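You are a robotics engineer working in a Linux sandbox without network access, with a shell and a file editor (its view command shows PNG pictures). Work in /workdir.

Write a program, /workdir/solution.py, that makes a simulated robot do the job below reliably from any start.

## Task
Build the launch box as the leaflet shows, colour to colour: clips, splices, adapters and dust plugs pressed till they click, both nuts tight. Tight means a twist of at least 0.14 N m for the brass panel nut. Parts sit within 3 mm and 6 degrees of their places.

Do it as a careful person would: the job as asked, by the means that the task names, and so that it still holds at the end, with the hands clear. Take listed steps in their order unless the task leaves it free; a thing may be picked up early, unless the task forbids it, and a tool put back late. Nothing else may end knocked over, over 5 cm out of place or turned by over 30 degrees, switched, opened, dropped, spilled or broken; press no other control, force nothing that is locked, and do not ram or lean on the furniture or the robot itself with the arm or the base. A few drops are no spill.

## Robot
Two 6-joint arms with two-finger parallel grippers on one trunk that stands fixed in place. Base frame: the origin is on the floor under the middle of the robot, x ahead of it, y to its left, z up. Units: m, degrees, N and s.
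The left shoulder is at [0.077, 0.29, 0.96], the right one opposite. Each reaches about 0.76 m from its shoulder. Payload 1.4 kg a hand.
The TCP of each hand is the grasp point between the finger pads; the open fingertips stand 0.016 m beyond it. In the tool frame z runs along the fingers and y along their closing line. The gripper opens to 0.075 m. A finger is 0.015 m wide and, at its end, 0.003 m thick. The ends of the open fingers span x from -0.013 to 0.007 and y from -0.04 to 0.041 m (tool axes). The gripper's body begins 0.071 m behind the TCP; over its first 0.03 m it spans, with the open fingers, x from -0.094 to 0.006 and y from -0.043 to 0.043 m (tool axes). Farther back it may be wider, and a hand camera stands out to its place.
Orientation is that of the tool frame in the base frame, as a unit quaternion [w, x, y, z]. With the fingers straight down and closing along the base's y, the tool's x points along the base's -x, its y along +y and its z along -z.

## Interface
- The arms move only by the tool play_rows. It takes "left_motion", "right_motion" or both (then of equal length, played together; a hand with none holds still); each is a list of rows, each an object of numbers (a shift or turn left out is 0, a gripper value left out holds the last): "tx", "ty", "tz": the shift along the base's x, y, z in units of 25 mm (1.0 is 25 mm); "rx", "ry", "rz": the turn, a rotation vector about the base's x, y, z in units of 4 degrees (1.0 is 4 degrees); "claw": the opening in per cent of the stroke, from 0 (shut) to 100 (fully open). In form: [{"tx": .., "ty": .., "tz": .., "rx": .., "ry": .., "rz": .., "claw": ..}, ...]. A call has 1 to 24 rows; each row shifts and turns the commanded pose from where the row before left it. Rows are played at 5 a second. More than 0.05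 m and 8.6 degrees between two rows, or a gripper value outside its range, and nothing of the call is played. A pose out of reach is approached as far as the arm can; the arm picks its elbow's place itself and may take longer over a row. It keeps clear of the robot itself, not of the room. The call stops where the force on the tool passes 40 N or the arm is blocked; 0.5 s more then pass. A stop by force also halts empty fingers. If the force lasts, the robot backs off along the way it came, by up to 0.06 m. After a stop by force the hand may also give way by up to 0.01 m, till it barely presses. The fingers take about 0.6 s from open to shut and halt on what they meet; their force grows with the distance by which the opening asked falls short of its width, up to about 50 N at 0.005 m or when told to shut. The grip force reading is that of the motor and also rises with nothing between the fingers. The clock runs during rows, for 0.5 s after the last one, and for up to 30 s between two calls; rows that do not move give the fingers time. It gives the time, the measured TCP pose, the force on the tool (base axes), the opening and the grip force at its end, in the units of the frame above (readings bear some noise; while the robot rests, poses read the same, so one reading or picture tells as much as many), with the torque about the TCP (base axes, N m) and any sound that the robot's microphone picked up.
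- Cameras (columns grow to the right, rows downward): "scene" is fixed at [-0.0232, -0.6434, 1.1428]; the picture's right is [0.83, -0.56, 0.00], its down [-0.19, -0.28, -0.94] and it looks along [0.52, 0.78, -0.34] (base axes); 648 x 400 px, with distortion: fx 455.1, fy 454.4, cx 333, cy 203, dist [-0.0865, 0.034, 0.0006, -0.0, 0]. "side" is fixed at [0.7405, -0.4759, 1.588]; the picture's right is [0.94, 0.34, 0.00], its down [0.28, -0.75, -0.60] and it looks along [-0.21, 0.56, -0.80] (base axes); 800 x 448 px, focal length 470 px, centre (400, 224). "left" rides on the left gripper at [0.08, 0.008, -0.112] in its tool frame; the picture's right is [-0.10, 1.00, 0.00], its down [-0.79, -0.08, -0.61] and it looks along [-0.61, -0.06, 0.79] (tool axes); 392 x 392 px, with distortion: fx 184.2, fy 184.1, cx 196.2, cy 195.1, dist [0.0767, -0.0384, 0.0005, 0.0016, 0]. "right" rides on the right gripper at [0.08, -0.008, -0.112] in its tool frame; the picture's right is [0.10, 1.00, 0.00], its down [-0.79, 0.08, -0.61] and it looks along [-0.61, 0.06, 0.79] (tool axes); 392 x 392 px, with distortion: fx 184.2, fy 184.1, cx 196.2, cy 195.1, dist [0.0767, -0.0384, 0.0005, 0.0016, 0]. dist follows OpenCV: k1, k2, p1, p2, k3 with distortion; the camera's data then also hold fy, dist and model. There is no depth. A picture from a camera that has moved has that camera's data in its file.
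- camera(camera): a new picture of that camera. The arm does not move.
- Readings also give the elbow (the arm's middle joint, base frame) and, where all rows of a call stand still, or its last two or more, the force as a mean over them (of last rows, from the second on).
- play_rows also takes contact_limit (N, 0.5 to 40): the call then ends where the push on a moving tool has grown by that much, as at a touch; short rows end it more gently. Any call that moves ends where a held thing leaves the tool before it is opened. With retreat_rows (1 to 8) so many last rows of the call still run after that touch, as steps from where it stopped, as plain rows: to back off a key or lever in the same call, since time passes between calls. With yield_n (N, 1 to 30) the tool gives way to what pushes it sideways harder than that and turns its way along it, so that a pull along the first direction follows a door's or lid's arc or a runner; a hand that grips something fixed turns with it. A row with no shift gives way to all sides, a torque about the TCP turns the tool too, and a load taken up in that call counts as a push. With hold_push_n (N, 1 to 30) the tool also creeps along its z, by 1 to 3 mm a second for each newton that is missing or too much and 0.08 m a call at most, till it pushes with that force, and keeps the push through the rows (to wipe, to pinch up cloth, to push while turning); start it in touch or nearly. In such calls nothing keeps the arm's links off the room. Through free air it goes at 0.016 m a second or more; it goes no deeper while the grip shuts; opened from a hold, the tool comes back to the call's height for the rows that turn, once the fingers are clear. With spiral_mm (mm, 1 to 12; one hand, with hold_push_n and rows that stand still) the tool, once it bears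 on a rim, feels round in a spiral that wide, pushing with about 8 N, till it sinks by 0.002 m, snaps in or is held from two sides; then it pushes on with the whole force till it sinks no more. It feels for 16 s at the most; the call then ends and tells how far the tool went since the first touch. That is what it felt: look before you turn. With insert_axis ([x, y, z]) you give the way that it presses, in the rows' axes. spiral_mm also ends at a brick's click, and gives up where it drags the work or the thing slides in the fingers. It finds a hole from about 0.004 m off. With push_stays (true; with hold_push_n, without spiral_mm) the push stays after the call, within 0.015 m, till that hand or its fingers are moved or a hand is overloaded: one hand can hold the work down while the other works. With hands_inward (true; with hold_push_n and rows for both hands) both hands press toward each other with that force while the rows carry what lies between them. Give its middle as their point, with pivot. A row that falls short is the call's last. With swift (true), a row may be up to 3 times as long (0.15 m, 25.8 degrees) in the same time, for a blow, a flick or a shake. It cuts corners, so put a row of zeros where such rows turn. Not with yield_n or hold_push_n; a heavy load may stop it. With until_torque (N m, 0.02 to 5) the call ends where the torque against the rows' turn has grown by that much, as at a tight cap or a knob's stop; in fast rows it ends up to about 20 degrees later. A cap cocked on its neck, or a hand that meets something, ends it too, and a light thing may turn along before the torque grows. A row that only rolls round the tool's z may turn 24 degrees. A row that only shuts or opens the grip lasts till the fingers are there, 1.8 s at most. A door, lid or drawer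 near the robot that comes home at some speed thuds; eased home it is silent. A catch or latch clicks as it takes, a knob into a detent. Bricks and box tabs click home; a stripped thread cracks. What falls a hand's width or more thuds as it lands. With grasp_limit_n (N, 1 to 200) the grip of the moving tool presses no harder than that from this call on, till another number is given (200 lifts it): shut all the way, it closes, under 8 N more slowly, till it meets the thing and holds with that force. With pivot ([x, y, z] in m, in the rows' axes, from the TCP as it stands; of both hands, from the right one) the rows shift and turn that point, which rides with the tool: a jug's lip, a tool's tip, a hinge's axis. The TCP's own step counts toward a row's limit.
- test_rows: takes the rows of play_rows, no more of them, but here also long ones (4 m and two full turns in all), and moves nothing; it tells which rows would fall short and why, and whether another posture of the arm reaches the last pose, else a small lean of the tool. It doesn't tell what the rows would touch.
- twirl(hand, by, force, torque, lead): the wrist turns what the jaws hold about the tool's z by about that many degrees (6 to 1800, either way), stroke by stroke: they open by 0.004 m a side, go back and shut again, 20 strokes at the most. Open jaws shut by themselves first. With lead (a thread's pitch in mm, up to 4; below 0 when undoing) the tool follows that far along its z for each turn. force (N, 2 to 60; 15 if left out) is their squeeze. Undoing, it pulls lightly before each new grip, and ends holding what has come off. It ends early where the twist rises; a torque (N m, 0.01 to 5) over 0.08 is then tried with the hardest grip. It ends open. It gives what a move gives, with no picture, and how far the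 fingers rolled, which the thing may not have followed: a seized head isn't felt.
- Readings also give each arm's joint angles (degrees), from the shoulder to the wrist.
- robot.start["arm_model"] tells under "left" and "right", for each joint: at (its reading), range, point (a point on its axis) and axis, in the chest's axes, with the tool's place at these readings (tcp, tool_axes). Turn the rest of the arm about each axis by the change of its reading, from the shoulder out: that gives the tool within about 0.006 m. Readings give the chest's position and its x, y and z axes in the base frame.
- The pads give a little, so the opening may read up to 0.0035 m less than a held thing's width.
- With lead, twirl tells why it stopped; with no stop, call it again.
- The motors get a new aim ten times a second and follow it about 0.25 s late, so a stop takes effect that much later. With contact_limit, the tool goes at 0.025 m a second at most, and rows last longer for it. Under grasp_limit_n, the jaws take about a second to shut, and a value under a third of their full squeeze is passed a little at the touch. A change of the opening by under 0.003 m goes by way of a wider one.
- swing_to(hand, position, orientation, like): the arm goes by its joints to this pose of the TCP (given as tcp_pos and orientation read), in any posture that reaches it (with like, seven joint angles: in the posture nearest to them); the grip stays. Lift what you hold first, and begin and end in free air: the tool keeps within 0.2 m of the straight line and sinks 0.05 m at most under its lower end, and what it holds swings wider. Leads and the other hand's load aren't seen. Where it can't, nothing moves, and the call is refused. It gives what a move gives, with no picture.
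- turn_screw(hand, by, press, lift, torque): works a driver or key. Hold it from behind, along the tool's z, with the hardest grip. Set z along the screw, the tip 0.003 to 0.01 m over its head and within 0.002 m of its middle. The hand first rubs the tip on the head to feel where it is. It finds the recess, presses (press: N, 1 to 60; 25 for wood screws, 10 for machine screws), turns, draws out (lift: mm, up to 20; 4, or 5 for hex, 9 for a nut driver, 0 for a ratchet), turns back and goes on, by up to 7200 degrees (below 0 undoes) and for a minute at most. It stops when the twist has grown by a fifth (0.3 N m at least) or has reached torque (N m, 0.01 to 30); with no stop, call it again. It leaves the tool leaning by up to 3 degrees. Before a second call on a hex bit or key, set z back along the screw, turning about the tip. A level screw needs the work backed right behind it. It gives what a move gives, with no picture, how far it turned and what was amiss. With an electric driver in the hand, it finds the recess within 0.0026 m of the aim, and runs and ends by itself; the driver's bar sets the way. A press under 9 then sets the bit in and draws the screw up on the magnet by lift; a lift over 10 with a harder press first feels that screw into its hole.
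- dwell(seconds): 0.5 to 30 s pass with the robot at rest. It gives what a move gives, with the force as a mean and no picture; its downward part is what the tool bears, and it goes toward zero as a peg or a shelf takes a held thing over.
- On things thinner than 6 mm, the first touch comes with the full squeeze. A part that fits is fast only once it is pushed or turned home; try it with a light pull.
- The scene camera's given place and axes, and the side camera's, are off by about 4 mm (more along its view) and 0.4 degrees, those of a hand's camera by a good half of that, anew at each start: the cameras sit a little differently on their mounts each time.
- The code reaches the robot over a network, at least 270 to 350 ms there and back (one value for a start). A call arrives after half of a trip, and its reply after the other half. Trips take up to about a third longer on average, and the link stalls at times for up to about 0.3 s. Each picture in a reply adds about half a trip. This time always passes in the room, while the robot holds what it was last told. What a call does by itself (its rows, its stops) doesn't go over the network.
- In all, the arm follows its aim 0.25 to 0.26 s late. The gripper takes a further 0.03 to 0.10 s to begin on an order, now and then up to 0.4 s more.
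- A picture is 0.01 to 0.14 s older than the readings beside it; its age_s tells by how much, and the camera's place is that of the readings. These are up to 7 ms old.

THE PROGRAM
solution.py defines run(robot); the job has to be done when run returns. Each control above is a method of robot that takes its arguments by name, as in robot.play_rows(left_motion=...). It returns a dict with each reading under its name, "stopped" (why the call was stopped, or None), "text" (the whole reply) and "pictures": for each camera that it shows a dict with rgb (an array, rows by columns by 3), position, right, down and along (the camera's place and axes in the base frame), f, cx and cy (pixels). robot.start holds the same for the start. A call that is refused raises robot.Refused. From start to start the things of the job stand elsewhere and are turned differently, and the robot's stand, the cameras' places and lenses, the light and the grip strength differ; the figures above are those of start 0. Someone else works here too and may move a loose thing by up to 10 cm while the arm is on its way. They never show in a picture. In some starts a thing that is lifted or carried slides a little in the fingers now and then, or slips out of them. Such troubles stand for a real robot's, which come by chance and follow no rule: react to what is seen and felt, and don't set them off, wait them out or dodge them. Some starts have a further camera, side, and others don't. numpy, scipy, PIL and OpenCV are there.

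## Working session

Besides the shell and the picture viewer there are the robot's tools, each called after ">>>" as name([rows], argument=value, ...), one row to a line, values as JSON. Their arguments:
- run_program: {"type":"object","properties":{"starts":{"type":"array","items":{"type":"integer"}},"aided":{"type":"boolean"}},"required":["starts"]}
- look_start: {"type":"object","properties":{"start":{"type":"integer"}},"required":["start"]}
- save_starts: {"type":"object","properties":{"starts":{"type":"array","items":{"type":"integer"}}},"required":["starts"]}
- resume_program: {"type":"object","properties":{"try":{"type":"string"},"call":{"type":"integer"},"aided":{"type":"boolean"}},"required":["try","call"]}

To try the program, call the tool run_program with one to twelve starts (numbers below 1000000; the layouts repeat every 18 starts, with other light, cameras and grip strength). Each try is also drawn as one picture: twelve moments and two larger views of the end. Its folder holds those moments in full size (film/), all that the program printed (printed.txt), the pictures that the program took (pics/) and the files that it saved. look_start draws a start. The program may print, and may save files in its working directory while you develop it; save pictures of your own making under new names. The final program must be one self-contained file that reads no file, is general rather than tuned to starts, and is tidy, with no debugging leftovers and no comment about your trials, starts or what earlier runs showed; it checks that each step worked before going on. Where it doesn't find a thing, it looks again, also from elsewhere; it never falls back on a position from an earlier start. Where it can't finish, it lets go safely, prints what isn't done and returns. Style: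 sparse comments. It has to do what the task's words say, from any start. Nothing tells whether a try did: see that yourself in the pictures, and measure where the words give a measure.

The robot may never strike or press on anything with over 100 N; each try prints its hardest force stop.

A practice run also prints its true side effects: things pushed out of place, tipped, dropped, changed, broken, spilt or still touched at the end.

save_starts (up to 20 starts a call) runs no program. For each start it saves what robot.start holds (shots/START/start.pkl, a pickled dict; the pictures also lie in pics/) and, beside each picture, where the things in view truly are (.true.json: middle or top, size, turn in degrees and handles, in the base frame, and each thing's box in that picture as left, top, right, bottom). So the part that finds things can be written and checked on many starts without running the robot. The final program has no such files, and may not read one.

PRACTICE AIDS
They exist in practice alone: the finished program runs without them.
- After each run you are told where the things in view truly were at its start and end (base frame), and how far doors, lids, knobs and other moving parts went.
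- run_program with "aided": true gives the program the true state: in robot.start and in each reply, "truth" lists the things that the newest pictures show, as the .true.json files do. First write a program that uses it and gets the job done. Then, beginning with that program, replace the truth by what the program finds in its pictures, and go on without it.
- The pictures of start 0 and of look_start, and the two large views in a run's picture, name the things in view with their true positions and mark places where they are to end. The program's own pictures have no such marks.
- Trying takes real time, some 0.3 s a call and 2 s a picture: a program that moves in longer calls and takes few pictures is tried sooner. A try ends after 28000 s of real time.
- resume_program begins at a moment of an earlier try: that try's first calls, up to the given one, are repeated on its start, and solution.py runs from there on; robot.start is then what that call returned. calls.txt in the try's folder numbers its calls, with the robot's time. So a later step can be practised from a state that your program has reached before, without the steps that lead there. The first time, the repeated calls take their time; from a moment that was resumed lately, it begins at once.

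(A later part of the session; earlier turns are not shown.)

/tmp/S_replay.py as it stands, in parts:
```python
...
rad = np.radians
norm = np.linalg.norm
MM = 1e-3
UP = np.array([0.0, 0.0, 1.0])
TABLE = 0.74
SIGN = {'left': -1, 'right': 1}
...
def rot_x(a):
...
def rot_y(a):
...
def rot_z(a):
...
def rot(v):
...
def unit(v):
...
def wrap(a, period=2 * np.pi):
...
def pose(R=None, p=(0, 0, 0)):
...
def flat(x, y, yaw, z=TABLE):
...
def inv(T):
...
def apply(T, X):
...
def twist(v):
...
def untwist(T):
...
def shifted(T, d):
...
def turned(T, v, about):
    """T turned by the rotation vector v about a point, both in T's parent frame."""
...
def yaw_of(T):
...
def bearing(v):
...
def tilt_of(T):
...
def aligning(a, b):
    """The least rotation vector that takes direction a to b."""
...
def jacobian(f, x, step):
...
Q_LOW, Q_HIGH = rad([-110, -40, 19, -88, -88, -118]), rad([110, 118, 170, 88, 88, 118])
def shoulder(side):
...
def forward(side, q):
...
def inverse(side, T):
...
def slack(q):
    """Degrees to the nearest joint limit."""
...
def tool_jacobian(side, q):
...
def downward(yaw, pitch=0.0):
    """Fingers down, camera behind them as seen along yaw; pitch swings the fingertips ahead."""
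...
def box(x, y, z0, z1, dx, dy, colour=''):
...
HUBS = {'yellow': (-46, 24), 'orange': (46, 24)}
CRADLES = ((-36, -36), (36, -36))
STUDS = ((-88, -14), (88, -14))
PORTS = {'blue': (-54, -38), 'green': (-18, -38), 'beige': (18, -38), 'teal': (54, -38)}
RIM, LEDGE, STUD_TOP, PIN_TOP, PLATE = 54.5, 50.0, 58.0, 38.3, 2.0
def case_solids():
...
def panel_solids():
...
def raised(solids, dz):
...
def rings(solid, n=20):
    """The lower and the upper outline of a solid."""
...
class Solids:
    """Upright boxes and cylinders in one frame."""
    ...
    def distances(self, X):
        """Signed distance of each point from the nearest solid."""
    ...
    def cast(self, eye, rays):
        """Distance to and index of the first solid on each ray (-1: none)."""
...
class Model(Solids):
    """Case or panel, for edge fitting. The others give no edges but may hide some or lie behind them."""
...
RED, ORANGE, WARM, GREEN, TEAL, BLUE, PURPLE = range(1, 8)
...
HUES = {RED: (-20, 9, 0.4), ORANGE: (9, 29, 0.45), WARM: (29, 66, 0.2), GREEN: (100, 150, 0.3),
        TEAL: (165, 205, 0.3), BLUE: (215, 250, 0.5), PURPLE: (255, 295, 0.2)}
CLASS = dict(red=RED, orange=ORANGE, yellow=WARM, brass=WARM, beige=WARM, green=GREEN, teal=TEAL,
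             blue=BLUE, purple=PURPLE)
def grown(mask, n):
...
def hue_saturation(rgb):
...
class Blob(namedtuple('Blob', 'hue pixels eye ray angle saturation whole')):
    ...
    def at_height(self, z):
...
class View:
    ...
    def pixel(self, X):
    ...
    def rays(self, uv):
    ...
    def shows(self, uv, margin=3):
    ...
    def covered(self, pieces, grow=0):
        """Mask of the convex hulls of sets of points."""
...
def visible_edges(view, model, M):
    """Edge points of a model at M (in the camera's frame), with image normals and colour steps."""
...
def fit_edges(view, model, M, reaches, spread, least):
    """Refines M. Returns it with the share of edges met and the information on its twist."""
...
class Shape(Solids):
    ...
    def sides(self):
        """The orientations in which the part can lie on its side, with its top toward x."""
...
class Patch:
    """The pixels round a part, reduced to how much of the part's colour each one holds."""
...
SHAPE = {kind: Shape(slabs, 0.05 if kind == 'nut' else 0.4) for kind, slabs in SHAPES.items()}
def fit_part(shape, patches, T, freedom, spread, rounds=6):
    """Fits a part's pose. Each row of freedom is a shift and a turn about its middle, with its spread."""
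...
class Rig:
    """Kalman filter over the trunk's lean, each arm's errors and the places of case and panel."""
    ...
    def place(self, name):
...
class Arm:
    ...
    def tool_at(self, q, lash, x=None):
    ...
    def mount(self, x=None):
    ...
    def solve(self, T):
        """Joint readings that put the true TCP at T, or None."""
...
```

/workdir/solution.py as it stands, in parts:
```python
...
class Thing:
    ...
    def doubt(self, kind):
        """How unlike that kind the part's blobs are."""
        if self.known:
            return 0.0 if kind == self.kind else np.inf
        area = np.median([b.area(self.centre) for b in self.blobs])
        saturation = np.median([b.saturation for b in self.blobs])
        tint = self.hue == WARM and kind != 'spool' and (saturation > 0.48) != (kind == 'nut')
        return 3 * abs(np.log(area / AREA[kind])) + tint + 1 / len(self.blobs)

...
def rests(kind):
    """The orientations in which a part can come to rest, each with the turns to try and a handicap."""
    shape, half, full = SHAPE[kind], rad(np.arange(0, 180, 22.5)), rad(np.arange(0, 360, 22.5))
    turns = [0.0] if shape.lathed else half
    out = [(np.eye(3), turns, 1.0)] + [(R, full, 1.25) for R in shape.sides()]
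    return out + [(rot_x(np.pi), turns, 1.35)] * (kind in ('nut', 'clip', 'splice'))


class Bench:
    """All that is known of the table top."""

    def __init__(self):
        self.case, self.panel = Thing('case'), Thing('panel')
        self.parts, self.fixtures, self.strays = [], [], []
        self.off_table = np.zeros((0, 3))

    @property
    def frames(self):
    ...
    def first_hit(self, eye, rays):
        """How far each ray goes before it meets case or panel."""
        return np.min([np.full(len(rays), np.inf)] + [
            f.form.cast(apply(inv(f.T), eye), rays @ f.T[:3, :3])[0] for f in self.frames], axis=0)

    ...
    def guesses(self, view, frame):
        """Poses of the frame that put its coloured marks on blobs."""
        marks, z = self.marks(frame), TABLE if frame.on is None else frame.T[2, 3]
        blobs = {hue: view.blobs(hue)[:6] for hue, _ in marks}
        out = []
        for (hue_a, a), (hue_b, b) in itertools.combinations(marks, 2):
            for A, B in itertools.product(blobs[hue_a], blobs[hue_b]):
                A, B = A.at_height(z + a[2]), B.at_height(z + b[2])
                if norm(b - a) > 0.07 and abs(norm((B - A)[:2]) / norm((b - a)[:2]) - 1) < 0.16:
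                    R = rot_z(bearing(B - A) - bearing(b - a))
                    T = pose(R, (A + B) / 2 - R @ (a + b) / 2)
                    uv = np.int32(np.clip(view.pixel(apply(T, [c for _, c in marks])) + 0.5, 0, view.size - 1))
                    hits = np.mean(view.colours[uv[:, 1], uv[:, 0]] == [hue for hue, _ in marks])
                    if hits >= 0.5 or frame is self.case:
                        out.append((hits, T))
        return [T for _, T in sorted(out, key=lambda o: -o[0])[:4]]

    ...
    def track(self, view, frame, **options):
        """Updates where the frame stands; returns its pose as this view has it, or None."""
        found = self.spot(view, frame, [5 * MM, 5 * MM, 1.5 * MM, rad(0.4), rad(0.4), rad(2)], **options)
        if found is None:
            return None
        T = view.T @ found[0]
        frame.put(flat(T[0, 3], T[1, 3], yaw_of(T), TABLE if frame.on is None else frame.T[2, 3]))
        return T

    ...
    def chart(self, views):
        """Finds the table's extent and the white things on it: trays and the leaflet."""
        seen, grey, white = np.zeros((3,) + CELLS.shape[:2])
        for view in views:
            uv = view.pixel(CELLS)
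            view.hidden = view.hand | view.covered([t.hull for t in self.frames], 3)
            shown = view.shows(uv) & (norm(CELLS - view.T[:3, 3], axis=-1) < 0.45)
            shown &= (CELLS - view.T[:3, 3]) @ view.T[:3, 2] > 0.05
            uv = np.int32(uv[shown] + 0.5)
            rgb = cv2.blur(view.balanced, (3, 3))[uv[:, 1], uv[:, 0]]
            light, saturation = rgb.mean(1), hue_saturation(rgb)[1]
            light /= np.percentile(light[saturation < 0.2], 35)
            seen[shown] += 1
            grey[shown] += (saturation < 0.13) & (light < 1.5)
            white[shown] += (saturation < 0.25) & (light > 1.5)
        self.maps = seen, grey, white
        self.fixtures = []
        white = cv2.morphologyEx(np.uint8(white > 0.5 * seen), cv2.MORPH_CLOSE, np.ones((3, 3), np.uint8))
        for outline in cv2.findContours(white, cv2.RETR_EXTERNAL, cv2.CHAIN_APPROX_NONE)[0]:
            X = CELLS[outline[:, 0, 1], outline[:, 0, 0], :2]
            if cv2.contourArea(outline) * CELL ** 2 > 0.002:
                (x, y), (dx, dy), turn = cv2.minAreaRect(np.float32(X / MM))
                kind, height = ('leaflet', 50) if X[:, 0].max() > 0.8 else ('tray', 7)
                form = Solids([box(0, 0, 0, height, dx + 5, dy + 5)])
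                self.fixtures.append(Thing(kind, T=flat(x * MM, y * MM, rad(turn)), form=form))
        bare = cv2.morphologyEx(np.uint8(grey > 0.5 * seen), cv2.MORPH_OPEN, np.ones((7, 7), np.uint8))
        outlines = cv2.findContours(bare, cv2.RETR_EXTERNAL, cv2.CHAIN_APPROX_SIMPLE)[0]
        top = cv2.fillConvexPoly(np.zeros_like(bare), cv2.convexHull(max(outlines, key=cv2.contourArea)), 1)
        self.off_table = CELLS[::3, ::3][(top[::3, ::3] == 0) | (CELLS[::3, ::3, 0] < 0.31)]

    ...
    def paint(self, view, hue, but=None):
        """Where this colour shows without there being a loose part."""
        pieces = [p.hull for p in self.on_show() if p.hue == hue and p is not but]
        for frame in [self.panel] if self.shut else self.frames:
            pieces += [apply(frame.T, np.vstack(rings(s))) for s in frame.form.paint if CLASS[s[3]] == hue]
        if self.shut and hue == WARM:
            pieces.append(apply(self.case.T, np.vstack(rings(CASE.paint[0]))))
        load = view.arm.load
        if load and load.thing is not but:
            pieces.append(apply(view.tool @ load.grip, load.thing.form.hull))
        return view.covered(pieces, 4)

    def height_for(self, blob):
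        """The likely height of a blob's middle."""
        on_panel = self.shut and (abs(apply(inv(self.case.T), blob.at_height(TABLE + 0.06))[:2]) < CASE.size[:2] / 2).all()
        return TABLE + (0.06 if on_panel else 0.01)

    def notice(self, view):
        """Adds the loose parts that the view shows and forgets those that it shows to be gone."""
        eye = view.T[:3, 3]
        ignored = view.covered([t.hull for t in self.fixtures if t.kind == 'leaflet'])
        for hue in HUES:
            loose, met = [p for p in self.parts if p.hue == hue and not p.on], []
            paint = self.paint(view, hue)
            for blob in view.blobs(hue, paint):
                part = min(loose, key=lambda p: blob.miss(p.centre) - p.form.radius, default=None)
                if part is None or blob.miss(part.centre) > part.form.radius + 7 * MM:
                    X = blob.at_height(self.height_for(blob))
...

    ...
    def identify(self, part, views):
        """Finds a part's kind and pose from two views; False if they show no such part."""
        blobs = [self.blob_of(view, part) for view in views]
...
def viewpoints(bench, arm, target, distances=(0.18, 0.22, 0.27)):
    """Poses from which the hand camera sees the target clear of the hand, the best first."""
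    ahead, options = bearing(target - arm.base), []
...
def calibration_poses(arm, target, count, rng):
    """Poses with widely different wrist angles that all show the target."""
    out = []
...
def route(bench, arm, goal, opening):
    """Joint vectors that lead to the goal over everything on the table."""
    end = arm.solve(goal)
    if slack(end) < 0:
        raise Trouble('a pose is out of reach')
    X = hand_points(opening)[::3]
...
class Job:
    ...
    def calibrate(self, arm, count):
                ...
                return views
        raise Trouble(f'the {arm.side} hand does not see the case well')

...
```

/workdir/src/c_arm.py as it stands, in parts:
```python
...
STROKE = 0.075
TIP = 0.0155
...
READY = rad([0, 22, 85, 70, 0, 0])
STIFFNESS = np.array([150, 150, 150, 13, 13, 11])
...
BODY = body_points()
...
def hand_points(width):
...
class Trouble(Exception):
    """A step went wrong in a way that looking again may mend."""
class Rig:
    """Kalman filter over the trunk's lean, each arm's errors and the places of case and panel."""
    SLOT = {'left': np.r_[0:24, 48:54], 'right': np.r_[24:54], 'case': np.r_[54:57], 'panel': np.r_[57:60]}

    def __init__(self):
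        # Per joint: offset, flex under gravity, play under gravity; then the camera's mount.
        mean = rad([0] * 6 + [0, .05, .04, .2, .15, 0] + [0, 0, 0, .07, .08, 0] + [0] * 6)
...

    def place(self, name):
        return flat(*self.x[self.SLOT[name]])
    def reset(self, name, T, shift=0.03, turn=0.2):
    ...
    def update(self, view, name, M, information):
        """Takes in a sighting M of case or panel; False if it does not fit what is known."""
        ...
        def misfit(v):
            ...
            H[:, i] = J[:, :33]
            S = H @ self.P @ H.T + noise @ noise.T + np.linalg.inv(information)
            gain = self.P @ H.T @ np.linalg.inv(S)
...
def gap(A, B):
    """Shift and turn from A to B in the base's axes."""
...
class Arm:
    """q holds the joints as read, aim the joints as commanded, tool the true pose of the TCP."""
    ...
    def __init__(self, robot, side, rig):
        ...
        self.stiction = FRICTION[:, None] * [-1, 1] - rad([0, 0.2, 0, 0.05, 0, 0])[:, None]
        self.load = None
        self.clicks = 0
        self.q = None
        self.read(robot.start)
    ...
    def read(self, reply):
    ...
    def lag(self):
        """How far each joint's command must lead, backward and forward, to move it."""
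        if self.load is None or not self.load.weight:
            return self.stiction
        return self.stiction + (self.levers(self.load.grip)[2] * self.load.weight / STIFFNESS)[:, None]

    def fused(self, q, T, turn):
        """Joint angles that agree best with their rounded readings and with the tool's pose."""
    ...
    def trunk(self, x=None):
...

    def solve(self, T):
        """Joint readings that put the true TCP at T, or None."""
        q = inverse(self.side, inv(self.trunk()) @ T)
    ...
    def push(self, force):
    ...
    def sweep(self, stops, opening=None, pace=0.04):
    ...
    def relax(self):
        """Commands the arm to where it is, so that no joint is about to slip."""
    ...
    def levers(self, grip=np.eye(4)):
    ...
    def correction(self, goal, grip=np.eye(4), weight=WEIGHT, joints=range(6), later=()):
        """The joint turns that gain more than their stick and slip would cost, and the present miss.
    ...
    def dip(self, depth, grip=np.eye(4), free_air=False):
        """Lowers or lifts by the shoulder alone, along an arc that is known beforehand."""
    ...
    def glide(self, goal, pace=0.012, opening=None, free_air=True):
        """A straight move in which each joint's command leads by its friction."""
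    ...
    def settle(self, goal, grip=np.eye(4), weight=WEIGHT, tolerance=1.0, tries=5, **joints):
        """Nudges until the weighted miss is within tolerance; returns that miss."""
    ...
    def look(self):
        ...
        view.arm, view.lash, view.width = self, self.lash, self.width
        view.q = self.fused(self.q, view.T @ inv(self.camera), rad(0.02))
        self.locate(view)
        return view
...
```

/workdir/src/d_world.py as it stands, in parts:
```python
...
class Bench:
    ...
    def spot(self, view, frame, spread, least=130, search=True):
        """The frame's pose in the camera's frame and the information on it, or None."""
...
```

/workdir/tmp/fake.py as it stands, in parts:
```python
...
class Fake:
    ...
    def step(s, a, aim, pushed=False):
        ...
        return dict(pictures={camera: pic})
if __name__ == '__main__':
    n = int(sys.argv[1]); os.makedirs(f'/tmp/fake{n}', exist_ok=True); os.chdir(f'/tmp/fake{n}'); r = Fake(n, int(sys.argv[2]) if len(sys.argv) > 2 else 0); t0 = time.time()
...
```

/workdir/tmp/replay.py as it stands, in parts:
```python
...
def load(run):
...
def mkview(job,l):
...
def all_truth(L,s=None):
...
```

```bash
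cd /workdir/tmp; cat > t24.py <<'P'
from replay import *
D={}
for s in (1,4,6,7,9,10,13,16):
    job,L,st=load(f'024_start{s}'); b=job.bench; job.rig.x,job.rig.P=st['rig']; T=all_truth(L); d=[]
    for f in (b.case,b.panel): f.local=job.rig.place(f.kind)
    for i,l in enumerate(L):
        v=mkview(job,l)
        for f in (b.case,b.panel):
            r=b.spot(v,f,[.02]*3+[.08]*3,search=False)
            if r and v.score>.6:
                P,N,_=visible_edges(v,f.form,r[0]); d.append(dict(i=i,held=i>=st['n'],h=l['h'],q=l['q'],lash=l['lash'],name=f.kind,M=r[0],info=r[1],score=v.score,n=len(P),dist=norm(r[0][:3,3]),t=l['t']))
    tp={k:next(flat(*t['centre'][:2],rad(t['yaw'])) for t in T if t['name']==n) for k,n in (('case','launch case'),('panel','port panel'))}
    D[s]=dict(d=d,truth=tp,cam={h:getattr(job,h).camera for h in ('left','right')},x=job.rig.x)
pickle.dump(D,open('sight.pkl','wb'))
P
cat > t25.py <<'P'
from replay import *
from scipy.optimize import least_squares
D=pickle.load(open('sight.pkl','rb'))
class A(Arm):
    def __init__(s,side,cam): s.side,s.camera=side,cam
def fit(s,fixed,sel,scale=0):
    Z=D[s]; rig=Rig(); x0=rig.x.copy(); sd=np.sqrt(np.diag(rig.P)); arms={h:A(h,Z['cam'][h]) for h in Z['cam']}
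    for k in ('case','panel'):
        T=Z['truth'][k]; x0[rig.SLOT[k]]=T[0,3],T[1,3],yaw_of(T); sd[rig.SLOT[k]]=[.0003,.0003,rad(.3)] if fixed else [.1,.1,1]
    def mis(x,d):
        v=x[rig.SLOT[d['h']]]; a=arms[d['h']]; return untwist(inv(flat(*x[rig.SLOT[d['name']]]))@a.tool_at(d['q'],d['lash'],v)@a.mount(v)@d['M'])
    use=[d for d in Z['d'] if sel(d)]; Ws=[]
    for d in use:
        a=arms[d['h']]; v=x0[rig.SLOT[d['h']]]; T=a.tool_at(d['q'],d['lash'],v); F=T@a.mount(v)@d['M']
        _,J=jacobian(lambda e:untwist(inv(F)@T@twist(e)@a.mount(v)@d['M']),np.zeros(6),1e-5); n=J*np.repeat([.4*MM,rad(.11)],3)
        Ws.append(np.linalg.cholesky(np.linalg.inv(n@n.T+np.linalg.inv(d['info'])*(1+scale))).T)
    r=least_squares(lambda u:np.r_[np.concatenate([W@mis(x0+u*sd,d) for d,W in zip(use,Ws)]),u],np.zeros(60),loss='soft_l1',f_scale=2,max_nfev=12); x=x0+r.x*sd
    E=np.array([mis(x,d) for d in use])*np.repeat([1e3,57.3],3); chi=(r.fun[:-60].reshape(-1,6)**2).sum(1)
    print(s,'fixed' if fixed else 'free ',len(use),'cost %.0f'%r.cost,'prior %.0f'%(r.x**2).sum(),'J1',np.degrees(x[[0,24]]),'trunk',x[48:54]*1e3,'case',(x[54:57]-x0[54:57])*[1e3,1e3,57.3],'med chi %.1f'%np.median(chi))
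    return x,use,E,chi
if __name__=='__main__':
  for s in D:
    for fixed in (1,0): fit(s,fixed,lambda d:d['dist']<.33 and d['score']>.7)
P
export OMP_NUM_THREADS=1 OPENBLAS_NUM_THREADS=1; python3 t24.py; time python3 t25.py
```

```text
1 fixed 27 cost 76 prior 50 J1 [-1.18 -1.74] trunk [ -5.81  -1.02  -2.12   6.45 -18.51  27.5 ] case [ 0.06 -0.   -0.54] med chi 2.5
1 free  27 cost 667 prior 1 J1 [-0.01 -0.06] trunk [ -0.09  -0.01  -3.38   0.14 -16.13   0.  ] case [5.22 3.88 0.29] med chi 93.7
4 fixed 26 cost 62 prior 45 J1 [-1.58 -1.74] trunk [-2.64  2.19 -1.69  2.6  -7.7  25.87] case [-0.01  0.1  -0.27] med chi 2.8
4 free  26 cost 81 prior 15 J1 [-0.79 -1.32] trunk [ -0.11   0.03  -2.72   1.71 -11.78   0.04] case [ 7.29 -7.62 -1.03] med chi 4.5
6 fixed 30 cost 60 prior 21 J1 [-0.27 -1.  ] trunk [  2.74   0.34  -4.84   0.23 -16.72   5.44] case [-0.16 -0.21 -0.02] med chi 2.8
6 free  30 cost 108 prior 8 J1 [ 0.05 -0.87] trunk [  0.01   0.    -3.87   0.32 -15.65  -0.01] case [-0.98 -0.68 -0.2 ] med chi 4.7
7 fixed 25 cost 53 prior 17 J1 [ 0.05 -0.67] trunk [  0.98   4.68  -6.55  -0.48 -19.61  -3.07] case [-0.02 -0.42  0.08] med chi 2.5
7 free  25 cost 1007 prior 1 J1 [ 0.04 -0.07] trunk [ -0.02  -0.01  -3.97  -0.13 -14.82  -0.  ] case [ 0.9  -0.33 -1.85] med chi 221.5
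9 fixed 24 cost 33 prior 21 J1 [ 0.83 -0.14] trunk [ -3.89  -1.39  -4.08  -0.27 -10.17 -12.55] case [ 0.09  0.09 -0.24] med chi 1.3
9 free  24 cost 136 prior 5 J1 [0.18 0.08] trunk [  0.    -0.01  -3.78   0.73 -15.26  -0.04] case [ 0.28  3.   -0.54] med chi 6.9
10 fixed 27 cost 54 prior 29 J1 [-1.19 -0.75] trunk [ 7.01 -1.77 -2.28  1.01 -7.81 14.62] case [-0.23 -0.04  0.16] med chi 2.2
10 free  27 cost 126 prior 8 J1 [-0.32 -0.33] trunk [  0.04  -0.    -4.38  -0.08 -12.86  -0.02] case [-3.54  1.77  0.15] med chi 6.8
13 fixed 23 cost 55 prior 23 J1 [-0.31 -1.05] trunk [ 11.9   -1.94  -4.07  -0.94 -13.64   7.77] case [-0.02  0.05 -0.16] med chi 3.2
13 free  23 cost 296 prior 5 J1 [-0.1  -0.15] trunk [  0.15  -0.    -3.98   0.01 -13.57  -0.04] case [-12.25   1.72  -0.06] med chi 40.5
16 fixed 27 cost 42 prior 19 J1 [-0.24  0.26] trunk [  5.33  -0.52  -6.67   1.63 -21.62   5.55] case [-0.16  0.19  0.1 ] med chi 2.1
16 free  27 cost 119 prior 4 J1 [-0.14  0.01] trunk [  0.04   0.01  -3.72  -0.48 -15.78   0.02] case [-4.19 -2.29 -0.23] med chi 10.2
real	0m56.689s
user	0m56.362s
sys	0m0.081s
```

```bash
cd /workdir/tmp; cat > t26.py <<'P'
from replay import *
import S as SS
D=pickle.load(open('sight.pkl','rb'))
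class A(Arm):
    def __init__(s,side,cam): s.side,s.camera=side,cam
def run(s,own=0,far=1,infl=1,jm=1,flex=1,noise=(.4,.11),depth=0,gate=40,score=.6):
    Z=D[s]; rig=Rig(); arms={h:A(h,Z['cam'][h]) for h in Z['cam']}
    x=np.r_[rig.x,np.zeros(6)]; sd=np.r_[np.sqrt(np.diag(rig.P)),np.array([1,1,.5]*2)*own*MM]
    for o in (0,24): sd[o+1:o+3]*=jm; sd[o+6:o+18]*=flex
    for k in ('case','panel'): T=Z['truth'][k]; x[rig.SLOT[k]]=T[0,3]+.005,T[1,3]-.005,yaw_of(T)+.02; sd[rig.SLOT[k]]=.03,.03,.2
    P=np.diag(sd**2); idx=lambda d:np.r_[rig.SLOT[d['h']],rig.SLOT[d['name']],(60 if d['h']=='left' else 63)+np.arange(3)]
    def mis(v,d):
        a=arms[d['h']]; return untwist(inv(flat(*v[30:33]))@shifted(a.tool_at(d['q'],d['lash'],v),v[33:36])@twist(v[36:])@a.mount(v)@d['M'])
    rej=0
    for d in Z['d']:
        if d['held'] or d['dist']>far or d['score']<score: continue
        i=idx(d); y=x
        for _ in range(2):
            r,J=jacobian(lambda v:mis(v,d),np.r_[y[i],np.zeros(6)],1e-5); n=J[:,36:]*np.repeat([noise[0]*MM,rad(noise[1])],3); H=np.zeros((6,66)); H[:,i]=J[:,:36]
            e=np.r_[inv(d['M'])[:3,3],0,0,0]*depth*d['dist']/.25
            Sg=H@P@H.T+n@n.T+np.linalg.inv(d['info'])*infl+np.outer(e,e); K=P@H.T@np.linalg.inv(Sg); u=r+H@(x-y); y=x-K@u
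        if u@np.linalg.solve(Sg,u)>gate: rej+=1; continue
        x,P=y,P-K@Sg@K.T
    E=[]
    for d in Z['d']:
        if d['held'] and d['dist']<.3 and d['score']>.75:
            e=mis(np.r_[x[idx(d)],np.zeros(6)],d); E.append(np.r_[d['h']=='left',e*np.repeat([1e3,57.3],3)])
    T=Z['truth']['case']; return np.array(E),rej,(x[54:57]-[T[0,3],T[1,3],yaw_of(T)])*[1e3,1e3,57.3]
for kw in eval(sys.argv[1]):
    R=[run(s,**kw) for s in D]; E=np.vstack([r[0] for r in R]); o=''
    for h in (1,0):
        e=abs(E[E[:,0]==h,1:]); m=np.c_[norm(e[:,:2],axis=1),e[:,2],norm(e[:,3:5],axis=1)]; o+=f' {"RL"[h]} {np.median(m,0)} {np.percentile(m,90,axis=0)}'
    print(kw,o,'rej',sum(r[1] for r in R),'gauge',np.sqrt(np.mean([r[2]**2 for r in R],0)))
P
python3 t26.py "[{},dict(own=5),dict(own=5,far=.36),dict(own=5,infl=4),dict(own=5,depth=.004),dict(own=5,depth=.004,infl=4),dict(own=5,depth=.004,infl=4,flex=2),dict(own=5,depth=.004,infl=4,jm=2),dict(own=5,depth=.008,infl=9),dict(own=5,depth=.004,infl=4,noise=(.7,.2)),dict(own=5,depth=.004,infl=4,score=.72)]"
```

```text
{}  L [0.94 0.46 0.4 ] [1.82 1.14 0.65] R [0.57 0.18 0.33] [1.6  0.92 0.35] rej 1 gauge [5.62 8.74 1.16]
{'own': 5}  L [1.07 0.52 0.39] [1.81 1.34 0.58] R [0.53 0.16 0.28] [1.62 0.9  0.34] rej 1 gauge [5.28 3.06 0.43]
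{'own': 5, 'far': 0.36}  L [0.95 0.43 0.37] [1.77 1.31 0.62] R [0.65 0.11 0.29] [1.58 0.9  0.33] rej 0 gauge [5.47 2.94 0.43]
{'own': 5, 'infl': 4}  L [1.01 0.46 0.39] [1.83 1.31 0.64] R [0.6  0.14 0.3 ] [1.58 0.72 0.37] rej 0 gauge [5.28 3.   0.42]
{'own': 5, 'depth': 0.004}  L [1.01 0.56 0.36] [2.09 1.42 0.58] R [0.81 0.32 0.22] [1.53 0.41 0.36] rej 1 gauge [5.28 3.06 0.41]
{'own': 5, 'depth': 0.004, 'infl': 4}  L [0.92 0.52 0.36] [2.02 1.43 0.6 ] R [0.71 0.21 0.25] [1.57 0.35 0.39] rej 0 gauge [5.24 3.   0.42]
{'own': 5, 'depth': 0.004, 'infl': 4, 'flex': 2}  L [1.   0.51 0.37] [1.91 1.47 0.61] R [0.65 0.21 0.29] [1.51 0.55 0.38] rej 0 gauge [5.2  3.01 0.42]
{'own': 5, 'depth': 0.004, 'infl': 4, 'jm': 2}  L [0.94 0.54 0.36] [2.   1.43 0.61] R [0.79 0.22 0.25] [1.55 0.38 0.38] rej 0 gauge [5.22 2.93 0.42]
{'own': 5, 'depth': 0.008, 'infl': 9}  L [0.9  0.53 0.35] [2.09 1.48 0.62] R [0.6  0.24 0.24] [1.5  0.69 0.41] rej 0 gauge [5.18 2.99 0.42]
{'own': 5, 'depth': 0.004, 'infl': 4, 'noise': (0.7, 0.2)}  L [0.93 0.51 0.37] [1.87 1.28 0.58] R [0.65 0.19 0.24] [1.49 0.36 0.38] rej 0 gauge [5.22 2.85 0.43]
{'own': 5, 'depth': 0.004, 'infl': 4, 'score': 0.72}  L [0.88 0.51 0.36] [2.04 1.4  0.61] R [0.68 0.21 0.28] [1.51 0.38 0.38] rej 0 gauge [5.3  2.99 0.42]
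```

```bash
cd /workdir; python3 - <<'P'
p='src/c_arm.py'; s=open(p).read()
s=s.replace("""    SLOT = {'left': np.r_[0:24, 48:54], 'right': np.r_[24:54], 'case': np.r_[54:57], 'panel': np.r_[57:60]}""",
"""    SLOT = {'left': np.r_[0:27, 54:57], 'right': np.r_[27:57], 'case': np.r_[57:60], 'panel': np.r_[60:63]}""")
a=s.index("        # Per joint: offset"); b=s.index("    def place(self, name):")
s=s[:a]+'''        # Per joint: offset, flex under gravity, play under gravity; then the camera's mount and the arm's base.
        mean = np.r_[rad([0] * 6 + [0, .05, .04, .2, .15, 0] + [0, 0, 0, .07, .08, 0] + [0] * 6), 0, 0, -4 * MM]
        spread = np.r_[rad([.5, .7, .8, 2.3, 1.3, 2.3, 0, .025, .07, .1, .2, 0, 0, 0, 0, .07, .04, .05]),
                       [2.2 * MM] * 3, rad([.25] * 3), 7 * MM, 4 * MM, 3 * MM]
        self.x = np.r_[mean, mean, 0, -0.015, 0, np.zeros(6)]
        self.P = np.diag(np.r_[spread, spread, 0.004, 0.006, 0.006, np.ones(6)] ** 2)

'''+s[b:]
s=s.replace("+ np.linalg.inv(information)","+ 4 * np.linalg.inv(information)")
s=s.replace("""        self.load = None
        self.clicks = 0
""","""        self.load, self.weight = None, 0.0
        self.clicks = 0
""")
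s=s.replace("""        if self.load is None or not self.load.weight:
            return self.stiction
        return self.stiction + (self.levers(self.load.grip)[2] * self.load.weight / STIFFNESS)[:, None]""",
"""        if not self.weight:
            return self.stiction
        return self.stiction + (self.levers(self.load.local)[2] * self.weight / STIFFNESS)[:, None]""")
s=s.replace("""    def solve(self, T):
""","""    def strain(self, T):
        \"\"\"A cost for being near the joints' limits or full stretch at T.\"\"\"
        q = inverse(self.side, inv(self.trunk()) @ T)
        if q is not None:
            q = q - self.rig.x[Rig.SLOT[self.side]][:6]
        if slack(q) < 2.5:
            return np.inf
        return 4 * np.exp(np.maximum(Q_LOW - q, q - Q_HIGH) / rad([8, 8, 16, 6, 20, 8])).sum()

    def above(self, T, height):
        \"\"\"The pose from which a dip by that height ends at T.\"\"\"
        q = self.solve(T)
        if q is None:
            raise Trouble('a pose is out of reach')
        return self.tool_at(q + np.eye(6)[1] * height / tool_jacobian(self.side, q)[2, 1], 0)

    def solve(self, T):
""")
s=s.replace("""        view.q = self.fused(self.q, view.T @ inv(self.camera), rad(0.02))
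""","""        view.q = self.q = self.fused(self.q, view.T @ inv(self.camera), rad(0.02))
""")
open(p,'w').write(s)
P
cat > src/d_world.py <<'P'
# ---------------------------------------------------------------- what stands where

FREE = np.eye(6)
CASE, PANEL = Model(case_solids()), Model(panel_solids())
SHUT_CASE = Model(case_solids(), raised(panel_solids(), LEDGE))
SEATED_PANEL = Model(panel_solids(), raised(case_solids(), -LEDGE))
FORM = dict(SHAPE, case=CASE, panel=PANEL)
KINDS = {RED: ['clip'], ORANGE: ['spool'], PURPLE: ['splice'], WARM: ['spool', 'nut', 'adapter', 'plug'],
         GREEN: ['adapter', 'plug'], TEAL: ['adapter', 'plug'], BLUE: ['adapter', 'plug']}
AREA = dict(spool=2500e-6, clip=500e-6, splice=300e-6, nut=470e-6, adapter=400e-6, plug=200e-6)
BRASS_SATURATION = 0.44
TRAY_FLOOR = 6 * MM
CELL = 0.005
CELLS = np.stack(np.meshgrid(np.arange(0.24, 0.86, CELL), np.arange(-0.52, 0.78, CELL), TABLE), -1)[:, :, 0]


class Thing:
    """A part, the case, the panel or a fixture. Its pose is kept relative to the thing or arm that it is on."""

    def __init__(self, kind, hue=None, T=None, form=None):
        self.kind, self.hue, self.local, self.own_form = kind, hue, T, form
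        self.on = None
        self.blobs, self.failed = [], []
        self.known = False

    @property
    def form(self):
        return self.own_form or FORM[self.kind]

    @property
    def held(self):
        return isinstance(self.on, Arm)

    @property
    def T(self):
        return self.local if self.on is None else (self.on.tool if self.held else self.on.T) @ self.local

    @property
    def centre(self):
        return apply(self.T, self.form.middle)

    @property
    def hull(self):
        return apply(self.T, self.form.hull)

    @property
    def lift(self):
        return self.hull[:, 2].min() - TABLE

    @property
    def girth(self):
        return norm((self.hull - self.centre)[:, :2], axis=1).max()

    def spacing(self, X):
        """How far points are from the thing's footprint."""
        if self.kind in SHAPE:
            return norm(X[..., :2] - self.centre[:2], axis=-1) - self.girth
        d = abs(apply(inv(self.T), X)[..., :2]) - self.form.size[:2] / 2
        return norm(np.maximum(d, 0), axis=-1) + np.minimum(d.max(-1), 0)

    def put(self, T):
        if isinstance(self.on, Thing):
            self.on.put(T @ inv(self.local))
        else:
            self.local = inv(self.on.tool) @ T if self.held else T

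    def doubt(self, kind):
        """How unlike that kind the part's blobs are."""
        if self.known:
            return 0.0 if kind == self.kind else np.inf
        area = np.median([b.area(self.centre) for b in self.blobs])
        brass = np.median([b.saturation for b in self.blobs]) > BRASS_SATURATION
        off_colour = self.hue == WARM and kind != 'spool' and brass != (kind == 'nut')
        return 3 * abs(np.log(area / AREA[kind])) + off_colour + 1 / len(self.blobs)

    def sighted(self, blob, height):
        self.blobs.append(blob)
        centre = triangulate(self.blobs, height)
        self.local = pose(p=centre - self.form.middle)
        self.kind = min(KINDS[self.hue], key=self.doubt)
        self.local = pose(p=centre - self.form.middle)


def triangulate(blobs, height, weight=0.03):
    across = [np.eye(3) - np.outer(b.ray, b.ray) for b in blobs]
    return np.linalg.solve(sum(across) + weight * np.outer(UP, UP),
                           sum(A @ b.eye for A, b in zip(across, blobs)) + weight * height * UP)


def rests(kind, leaning):
    """The orientations in which a part can come to rest, each with the turns to try and a handicap."""
    shape, full = SHAPE[kind], rad(np.arange(0, 360, 22.5))
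    turns = full[:1] if shape.lathed else full[:8]
    if leaning:
        slants = [rot_y(rad(a)) @ rot_z(rad(b)) for a in (35, 130) for b in ([0] if shape.lathed else [0, 90])]
        return [(R, full, 1.5) for R in slants] + [(np.eye(3), turns, 1.4)]
    overturned = [(rot_x(np.pi), turns, 1.35)] if kind in ('nut', 'clip', 'splice') else []
    return [(np.eye(3), turns, 1.0)] + [(R, full, 1.15) for R in shape.sides()] + overturned


def clearance(X, thing, cap):
    near = X[norm(X - thing.centre, axis=1) < thing.form.radius + cap]
    return min(cap, thing.form.distances(apply(inv(thing.T), near)).min()) if len(near) else cap


class Bench:
    """All that is known of the table top."""

    def __init__(self):
        self.case, self.panel = Thing('case'), Thing('panel')
        self.parts, self.fixtures, self.strays = [], [], []
        self.inland = np.zeros(CELLS.shape[:2])

    @property
    def frames(self):
        return [t for t in (self.case, self.panel) if t.local is not None]

    @property
    def things(self):
        return self.frames + self.parts + self.fixtures

    @property
    def loose(self):
        return [p for p in self.parts if p.on is None]

    @property
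    def shut(self):
        return self.panel.on is self.case

    def model(self, frame):
        return frame.form if not self.shut else SHUT_CASE if frame is self.case else SEATED_PANEL

    def on_show(self):
        """The held part and those fitted parts that the panel does not cover."""
        return [p for p in self.parts if p.on and (not self.shut or p.kind in ('nut', 'adapter', 'plug'))]

    def first_hit(self, eye, rays):
        """How far each ray goes before it meets case or panel."""
        return np.min([np.full(len(rays), np.inf)] + [
            f.form.cast(apply(inv(f.T), eye), rays @ f.T[:3, :3])[0] for f in self.frames], axis=0)

    def open_to(self, eye, X, margin):
        return self.first_hit(eye, unit(X - eye)) > norm(X - eye, axis=1) - margin

    def in_plain_sight(self, eye, centre, radius):
        return self.open_to(eye, centre + radius * np.r_[[[0, 0, 0]], FREE[:2, :3], -FREE[:2, :3]], radius).all()

    # ------------------------------------------------------------ case and panel

    def marks(self, frame):
        if frame is self.panel:
            return [(CLASS[k], c) for _, c, _, k in PANEL.paint]
        wound = {p.hue for p in self.parts if p.on is self.case and p.kind == 'spool'}
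        return [(CLASS[k], np.array([x, y, 30 if CLASS[k] in wound else 9]) * MM) for k, (x, y) in HUBS.items()]

    def guesses(self, view, frame):
        """Poses of the frame that put its coloured marks on blobs."""
        marks, z = self.marks(frame), TABLE if frame.local is None else frame.T[2, 3]
        blobs = {hue: view.blobs(hue)[:6] for hue, _ in marks}
        out = []
        for (hue_a, a), (hue_b, b) in itertools.combinations(marks, 2):
            for A, B in itertools.product(blobs[hue_a], blobs[hue_b]):
                A, B = A.at_height(z + a[2]), B.at_height(z + b[2])
                if norm(b - a) > 0.07 and abs(norm((B - A)[:2]) / norm((b - a)[:2]) - 1) < 0.16:
                    R = rot_z(bearing(B - A) - bearing(b - a))
                    T = pose(R, (A + B) / 2 - R @ (a + b) / 2)
                    uv = np.int32(np.clip(view.pixel(apply(T, [c for _, c in marks])) + 0.5, 0, view.size - 1))
                    hits = np.mean(view.colours[uv[:, 1], uv[:, 0]] == [hue for hue, _ in marks])
                    if hits >= 0.5 or frame is self.case:
                        out.append((hits, T))
        return [T for _, T in sorted(out, key=lambda o: -o[0])[:4]]

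    def spot(self, view, frame, spread, least=130, search=True):
        """The frame's pose in the camera's frame, the share of its edges met, and the information on it."""
        model, camera = self.model(frame), inv(view.T)
        pieces = [apply(p.T, np.vstack(rings(s))) for p in self.on_show() for s in p.form.solids]
        if frame is self.case and not self.shut and self.panel.local is not None and self.panel.lift > 0.02:
            pieces.append(self.panel.hull)
        view.hidden = view.hand | view.covered(pieces, 3)
        fits = [(None, 0.0, None)]
        if frame.local is not None:
            fits.append(fit_edges(view, model, camera @ frame.T, (6, 4, 2.5, 2), spread, least))
        if search and fits[-1][1] < 0.7 and not (self.shut and frame is self.case):
            for T, turn in itertools.product(self.guesses(view, frame), rad([0, -7, 7])):
                if fits[-1][1] < 0.7:
                    fits.append(fit_edges(view, model, camera @ T @ pose(rot_z(turn)), (9, 6, 4, 2.5, 2),
                                          np.maximum(spread, [0.02, 0.02, 0, 0, 0, 0.1]), max(least, 130)))
        return max(fits, key=lambda f: f[1])

    def track(self, view, frame, **options):
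        """Updates where the frame stands; returns its pose as this view has it, or None."""
        M, score, _ = self.spot(view, frame, [5 * MM, 5 * MM, 1.5 * MM, rad(0.4), rad(0.4), rad(2)], **options)
        if score < 0.58:
            return None
        T = view.T @ M
        frame.put(flat(T[0, 3], T[1, 3], yaw_of(T), TABLE if frame.local is None else frame.T[2, 3]))
        return T

    def calibrate(self, view):
        """Feeds the view's sightings of case and panel to the rig; tells whether one was taken."""
        rig, taken = view.arm.rig, False
        for frame in (self.case, self.panel):
            M, score, information = self.spot(view, frame, [0.02] * 3 + [0.08] * 3)
            if score < 0.62 or norm(M[:3, 3]) > 0.42:
                continue
            T = view.T @ M
            fits = frame.local is not None and rig.update(view, frame.kind, M, information)
            if not fits and (frame.local is None or score > 0.7 and norm(gap(frame.T, T)[:2]) > 0.015):
                rig.reset(frame.kind, T)
                fits = rig.update(view, frame.kind, M, information)
            if fits:
                frame.put(rig.place(frame.kind))
                view.arm.locate(view)
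                taken = True
        return taken

    # ------------------------------------------------------------ the table

    def chart(self, views):
        """Finds the table's extent and the white things on it: trays and the leaflet."""
        seen, grey, white = np.zeros((3,) + CELLS.shape[:2])
        for view in views:
            uv = view.pixel(CELLS)
            view.hidden = view.hand | view.covered([t.hull for t in self.frames], 3)
            shown = view.shows(uv) & (norm(CELLS - view.T[:3, 3], axis=-1) < 0.45)
            shown &= (CELLS - view.T[:3, 3]) @ view.T[:3, 2] > 0.05
            uv = np.int32(uv[shown] + 0.5)
            rgb = cv2.blur(view.balanced, (3, 3))[uv[:, 1], uv[:, 0]]
            light, saturation = rgb.mean(1), hue_saturation(rgb)[1]
            light /= np.percentile(np.r_[light[saturation < 0.2], 100], 35)
            seen[shown] += 1
            grey[shown] += (saturation < 0.13) & (light < 1.5)
            white[shown] += (saturation < 0.25) & (light > 1.5)
        self.fixtures = []
        white = cv2.morphologyEx(np.uint8(white > 0.5 * seen), cv2.MORPH_CLOSE, np.ones((3, 3), np.uint8))
        for contour in cv2.findContours(white, cv2.RETR_EXTERNAL, cv2.CHAIN_APPROX_NONE)[0]:
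            X = CELLS[contour[:, 0, 1], contour[:, 0, 0], :2]
            if cv2.contourArea(contour) * CELL ** 2 > 0.002:
                (x, y), (dx, dy), turn = cv2.minAreaRect(np.float32(X / MM))
                if X[:, 0].max() > 0.8:
                    kind, solids = 'leaflet', [box(0, 0, 0, 50, dx + 5, dy + 5)]
                else:
                    kind, solids = 'tray', [box(0, 0, 0, 6, dx + 4, dy + 4), box(0, 0, 0, 15, dx - 12, dy - 12)]
                self.fixtures.append(Thing(kind, T=flat(x * MM, y * MM, rad(turn)), form=Solids(solids)))
        top = (grey > 0.6 * seen) | np.any([t.spacing(CELLS) < 0.015 for t in self.things], axis=0)
        top = cv2.morphologyEx(np.uint8(top), cv2.MORPH_OPEN, np.ones((9, 9), np.uint8))
        contour = max(cv2.findContours(top, cv2.RETR_EXTERNAL, cv2.CHAIN_APPROX_SIMPLE)[0], key=cv2.contourArea)
        top = cv2.fillConvexPoly(np.zeros_like(top), cv2.convexHull(contour), 1) * (CELLS[..., 0] > 0.3)
        self.inland = cv2.distanceTransform(np.pad(top, 1), cv2.DIST_L2, 5)[1:-1, 1:-1] * CELL

    def from_edge(self, X):
        ij = np.int32(np.clip((X - CELLS[0, 0])[..., 1::-1] / CELL + 0.5, 0, np.array(self.inland.shape) - 1))
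        return self.inland[ij[..., 0], ij[..., 1]]

    # ------------------------------------------------------------ small parts

    def paint(self, view, hue, but=None):
        """Where this colour shows without there being a loose part."""
        pieces = [p.hull for p in self.on_show() if p.hue == hue and p is not but]
        for frame in self.frames:
            marks = frame.form.paint[:1] if self.shut and frame is self.case else frame.form.paint
            pieces += [apply(frame.T, np.vstack(rings(s))) for s in marks if CLASS[s[3]] == hue]
        return view.covered(pieces, 4)

    def height_for(self, blob):
        """The likely height of a blob's middle."""
        on_panel = self.shut and self.case.spacing(blob.at_height(TABLE + 0.06)) < 0
        return TABLE + (0.06 if on_panel else 0.01)

    def in_print(self, X):
        return any(t.kind == 'leaflet' and t.spacing(X) < -4 * MM for t in self.fixtures)

    def notice(self, view):
        """Adds the loose parts that the view shows and forgets those that it shows to be gone."""
        eye = view.T[:3, 3]
        for hue in HUES:
            loose, met = [p for p in self.loose if p.hue == hue], []
            paint = self.paint(view, hue)
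            for blob in view.blobs(hue, paint):
                part = min(loose, key=lambda p: blob.miss(p.centre) - p.form.radius, default=None)
                if part is None or blob.miss(part.centre) > part.form.radius + 7 * MM:
                    X = blob.at_height(self.height_for(blob))
                    plausible = (blob.whole and 0.27 < X[0] < 0.8 and -0.46 < X[1] < 0.74 and norm(X - eye) < 0.42
                                 and 90e-6 < blob.area(X) < 5000e-6 and not self.in_print(X)
                                 and not any(k == hue and blob.miss(Y) < 0.012 for k, Y in self.strays))
                    if not plausible:
                        continue
                    part = Thing(KINDS[hue][0], hue)
                    loose.append(part)
                    self.parts.append(part)
                if part not in met and not part.known and blob.whole:
                    part.sighted(blob, self.height_for(blob))
                met.append(part)
            for part in loose:
                if self.in_print(part.centre) or part not in met and self.surely_gone(view, part, paint):
                    self.parts.remove(part)

    def surely_gone(self, view, part, paint):
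        eye, place = view.T[:3, 3], view.covered([part.hull], 2)
        screen = view.covered([t.hull for t in self.things if t.held], 3)
        return (norm(part.centre - eye) < 0.34 and view.shows(view.pixel(part.hull), 6).all() and place.any()
                and not (view.hand | screen | paint | (view.colours > 0))[place].any()
                and self.in_plain_sight(eye, part.centre, 6 * MM))

    def blob_of(self, view, part):
        centre, radius = part.centre, part.form.radius
        near = [b for b in view.blobs(part.hue, self.paint(view, part.hue, part)) if b.miss(centre) < radius + 7 * MM]
        return max(near, key=lambda b: b.angle * np.exp(-(b.miss(centre) / radius) ** 2), default=None)

    def patch(self, view, part, centre, radius):
        eye, screened = view.T[:3, 3], view.fingers.copy()
        if not part.held and not self.in_plain_sight(eye, centre, radius):
            v, u = np.nonzero(view.covered([centre + radius * np.r_[np.eye(3), -np.eye(3)] * 1.8]))
            near = self.first_hit(eye, view.rays(np.c_[u, v]) @ view.T[:3, :3].T) < norm(centre - eye) - radius
            screened[v[near], u[near]] = True
        others = [p.hull for p in self.loose if p.hue == part.hue and p is not part]
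        return Patch(view, part.hue, centre, radius, screened, self.paint(view, part.hue, part) | view.covered(others, 3))

    def identify(self, part, views):
        """Finds a part's kind and pose from two views; False if they show no such part."""
        blobs = [self.blob_of(view, part) for view in views]
        if None in blobs:
            return False
        X = triangulate(blobs, part.centre[2], 0.003)
        if max(b.miss(X) for b in blobs) > 5 * MM:
            return False
        big = np.mean([b.area(X) for b in blobs]) > 1000e-6
        kinds = KINDS[part.hue]
        if part.hue == WARM:
            brass = np.mean([b.saturation for b in blobs]) > BRASS_SATURATION
            kinds = ['spool'] if big else ['nut'] if brass else ['adapter', 'plug']
        patches = [self.patch(view, part, X, max(SHAPE[k].radius for k in kinds) + 3 * MM) for view in views]
        fits = []
        for leaning, kind in itertools.product((False, True), kinds):
            if leaning and (big or min(f[0] for f in fits) < 0.05):
                break
            shape, freedom = SHAPE[kind], list(range(6)) if leaning else [0, 1, 2, 5]
            for R, turns, handicap in rests(kind, leaning):
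                trials = [pose(rot_z(a) @ R, X - rot_z(a) @ R @ shape.middle) for a in turns]
                T = min(trials, key=lambda T: sum(np.sum(p.misfit(shape, T) ** 2) for p in patches))
                T, cost = fit_part(shape, patches, T, FREE[freedom], np.repeat([0.01, 0.5], 3)[freedom], 4 + 3 * leaning)
                fits.append((cost * handicap, kind, T))
        cost, kind, T = min(fits, key=lambda f: f[0])
        if cost > 0.35:
            return False
        part.kind, part.local, part.known = kind, T, True
        self.ground(part)
        return True

    def ground(self, part):
        """Sets a part down on the table or on a tray unless something else may bear it."""
        under = [t for t in self.things if t is not part and t.spacing(part.centre) < 3 * MM]
        on_tray = any(t.kind == 'tray' and t.spacing(part.centre) < -6 * MM for t in under)
        floor = TRAY_FLOOR if on_tray else 0.0
        if not under or part.lift < floor + 2.5 * MM:
            part.put(shifted(part.T, UP * (floor - part.lift)))

    def refit(self, view, part, rise=0.3, turns=(UP,)):
        """Corrects a part's pose across the line of sight; rise weighs height against place. False: not there."""
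        blob = self.blob_of(view, part)
        if blob is None:
            return False
        T, ray = part.T, unit(part.centre - view.T[:3, 3])
        side = unit(np.cross(UP, ray))
        ways = np.array([side, unit(np.cross(ray, side) * [1, 1, rise ** 2])])
        if blob.whole and blob.miss(part.centre) > 4 * MM + 0.1 * part.form.radius:
            steps = np.linalg.solve(np.column_stack([*ways, -blob.ray]), blob.eye - part.centre)
            T = shifted(T, steps[:2] @ ways)
        turns = [a for a in turns if not part.form.lathed or abs(a @ T[:3, 2]) < 0.9]
        freedom = [np.r_[w, 0, 0, 0] for w in ways] + [np.r_[0, 0, 0, a] for a in turns]
        patch = self.patch(view, part, apply(T, part.form.middle), part.form.radius + 4 * MM)
        T, cost = fit_part(part.form, [patch], T, freedom, [0.01] * 2 + [0.2] * len(turns))
        if cost < 0.3:
            part.put(T)
        return cost < 0.3
P
cat > src/e_plan.py <<'P'
# ---------------------------------------------------------------- where to look from and how to get there

def viewpoints(bench, arm, target, distances, unlike=None):
    """Poses from which the hand camera sees the target clear of the hand, the best first."""
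    ahead, options = bearing(target - arm.base), []
    for turn, pitch, gaze, distance in itertools.product(rad([0, -45, 45, -90, 90]), rad(range(-20, 51, 10)),
                                                         rad([2, 16]), distances):
        R = downward(ahead + turn, pitch)
        sight = R @ [-np.sin(gaze), 0, np.cos(gaze)]
        T = pose(R, target - distance * sight - R @ arm.camera[:3, 3])
        q = inverse(arm.side, T)
        apart = np.pi if unlike is None else norm(aligning(sight, unit(target - unlike.T[:3, 3])))
        if slack(q) > 6 and T[2, 3] > TABLE + 0.06 and apart > rad(12):
            cost = distance / 0.05 + (np.arccos(-sight[2]) / rad(22)) ** 2 + abs(q - arm.q).max() / rad(100)
            options.append((cost + max(0.0, 28 - np.degrees(apart)) / 2, T))
    for _, T in sorted(options, key=lambda o: o[0]):
        X = apply(T, hand_points(STROKE))
        if (slack(arm.solve(T)) > 2 and all(clearance(X, t, 0.03) > 0.025 for t in bench.things)
                and bench.in_plain_sight(apply(T, arm.camera[:3, 3]), target, 0.012)):
            yield T


def calibration_poses(arm, target, count, rng):
    """Poses with widely different wrist angles that all show the target."""
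    out = []
    for _ in range(20000):
        R = rot(rad(rng.normal(0, 16, 3)) * [1, 1, 0]) @ downward(rng.uniform(-np.pi, np.pi))
        sight = R @ arm.camera[:3, :3] @ unit(np.array([rng.uniform(-0.5, 0.5), rng.uniform(-0.65, -0.25), 1]))
        T = pose(R, target - rng.uniform(0.2, 0.3) * sight - R @ arm.camera[:3, 3])
        q = inverse(arm.side, T)
        if slack(q) > 10 and R[2, 2] < -0.75 and 0.86 < T[2, 3] < 0.97 and 0.3 < T[0, 3] < 0.62:
            out.append((q[5], T))
            if len(out) == 5 * count:
                break
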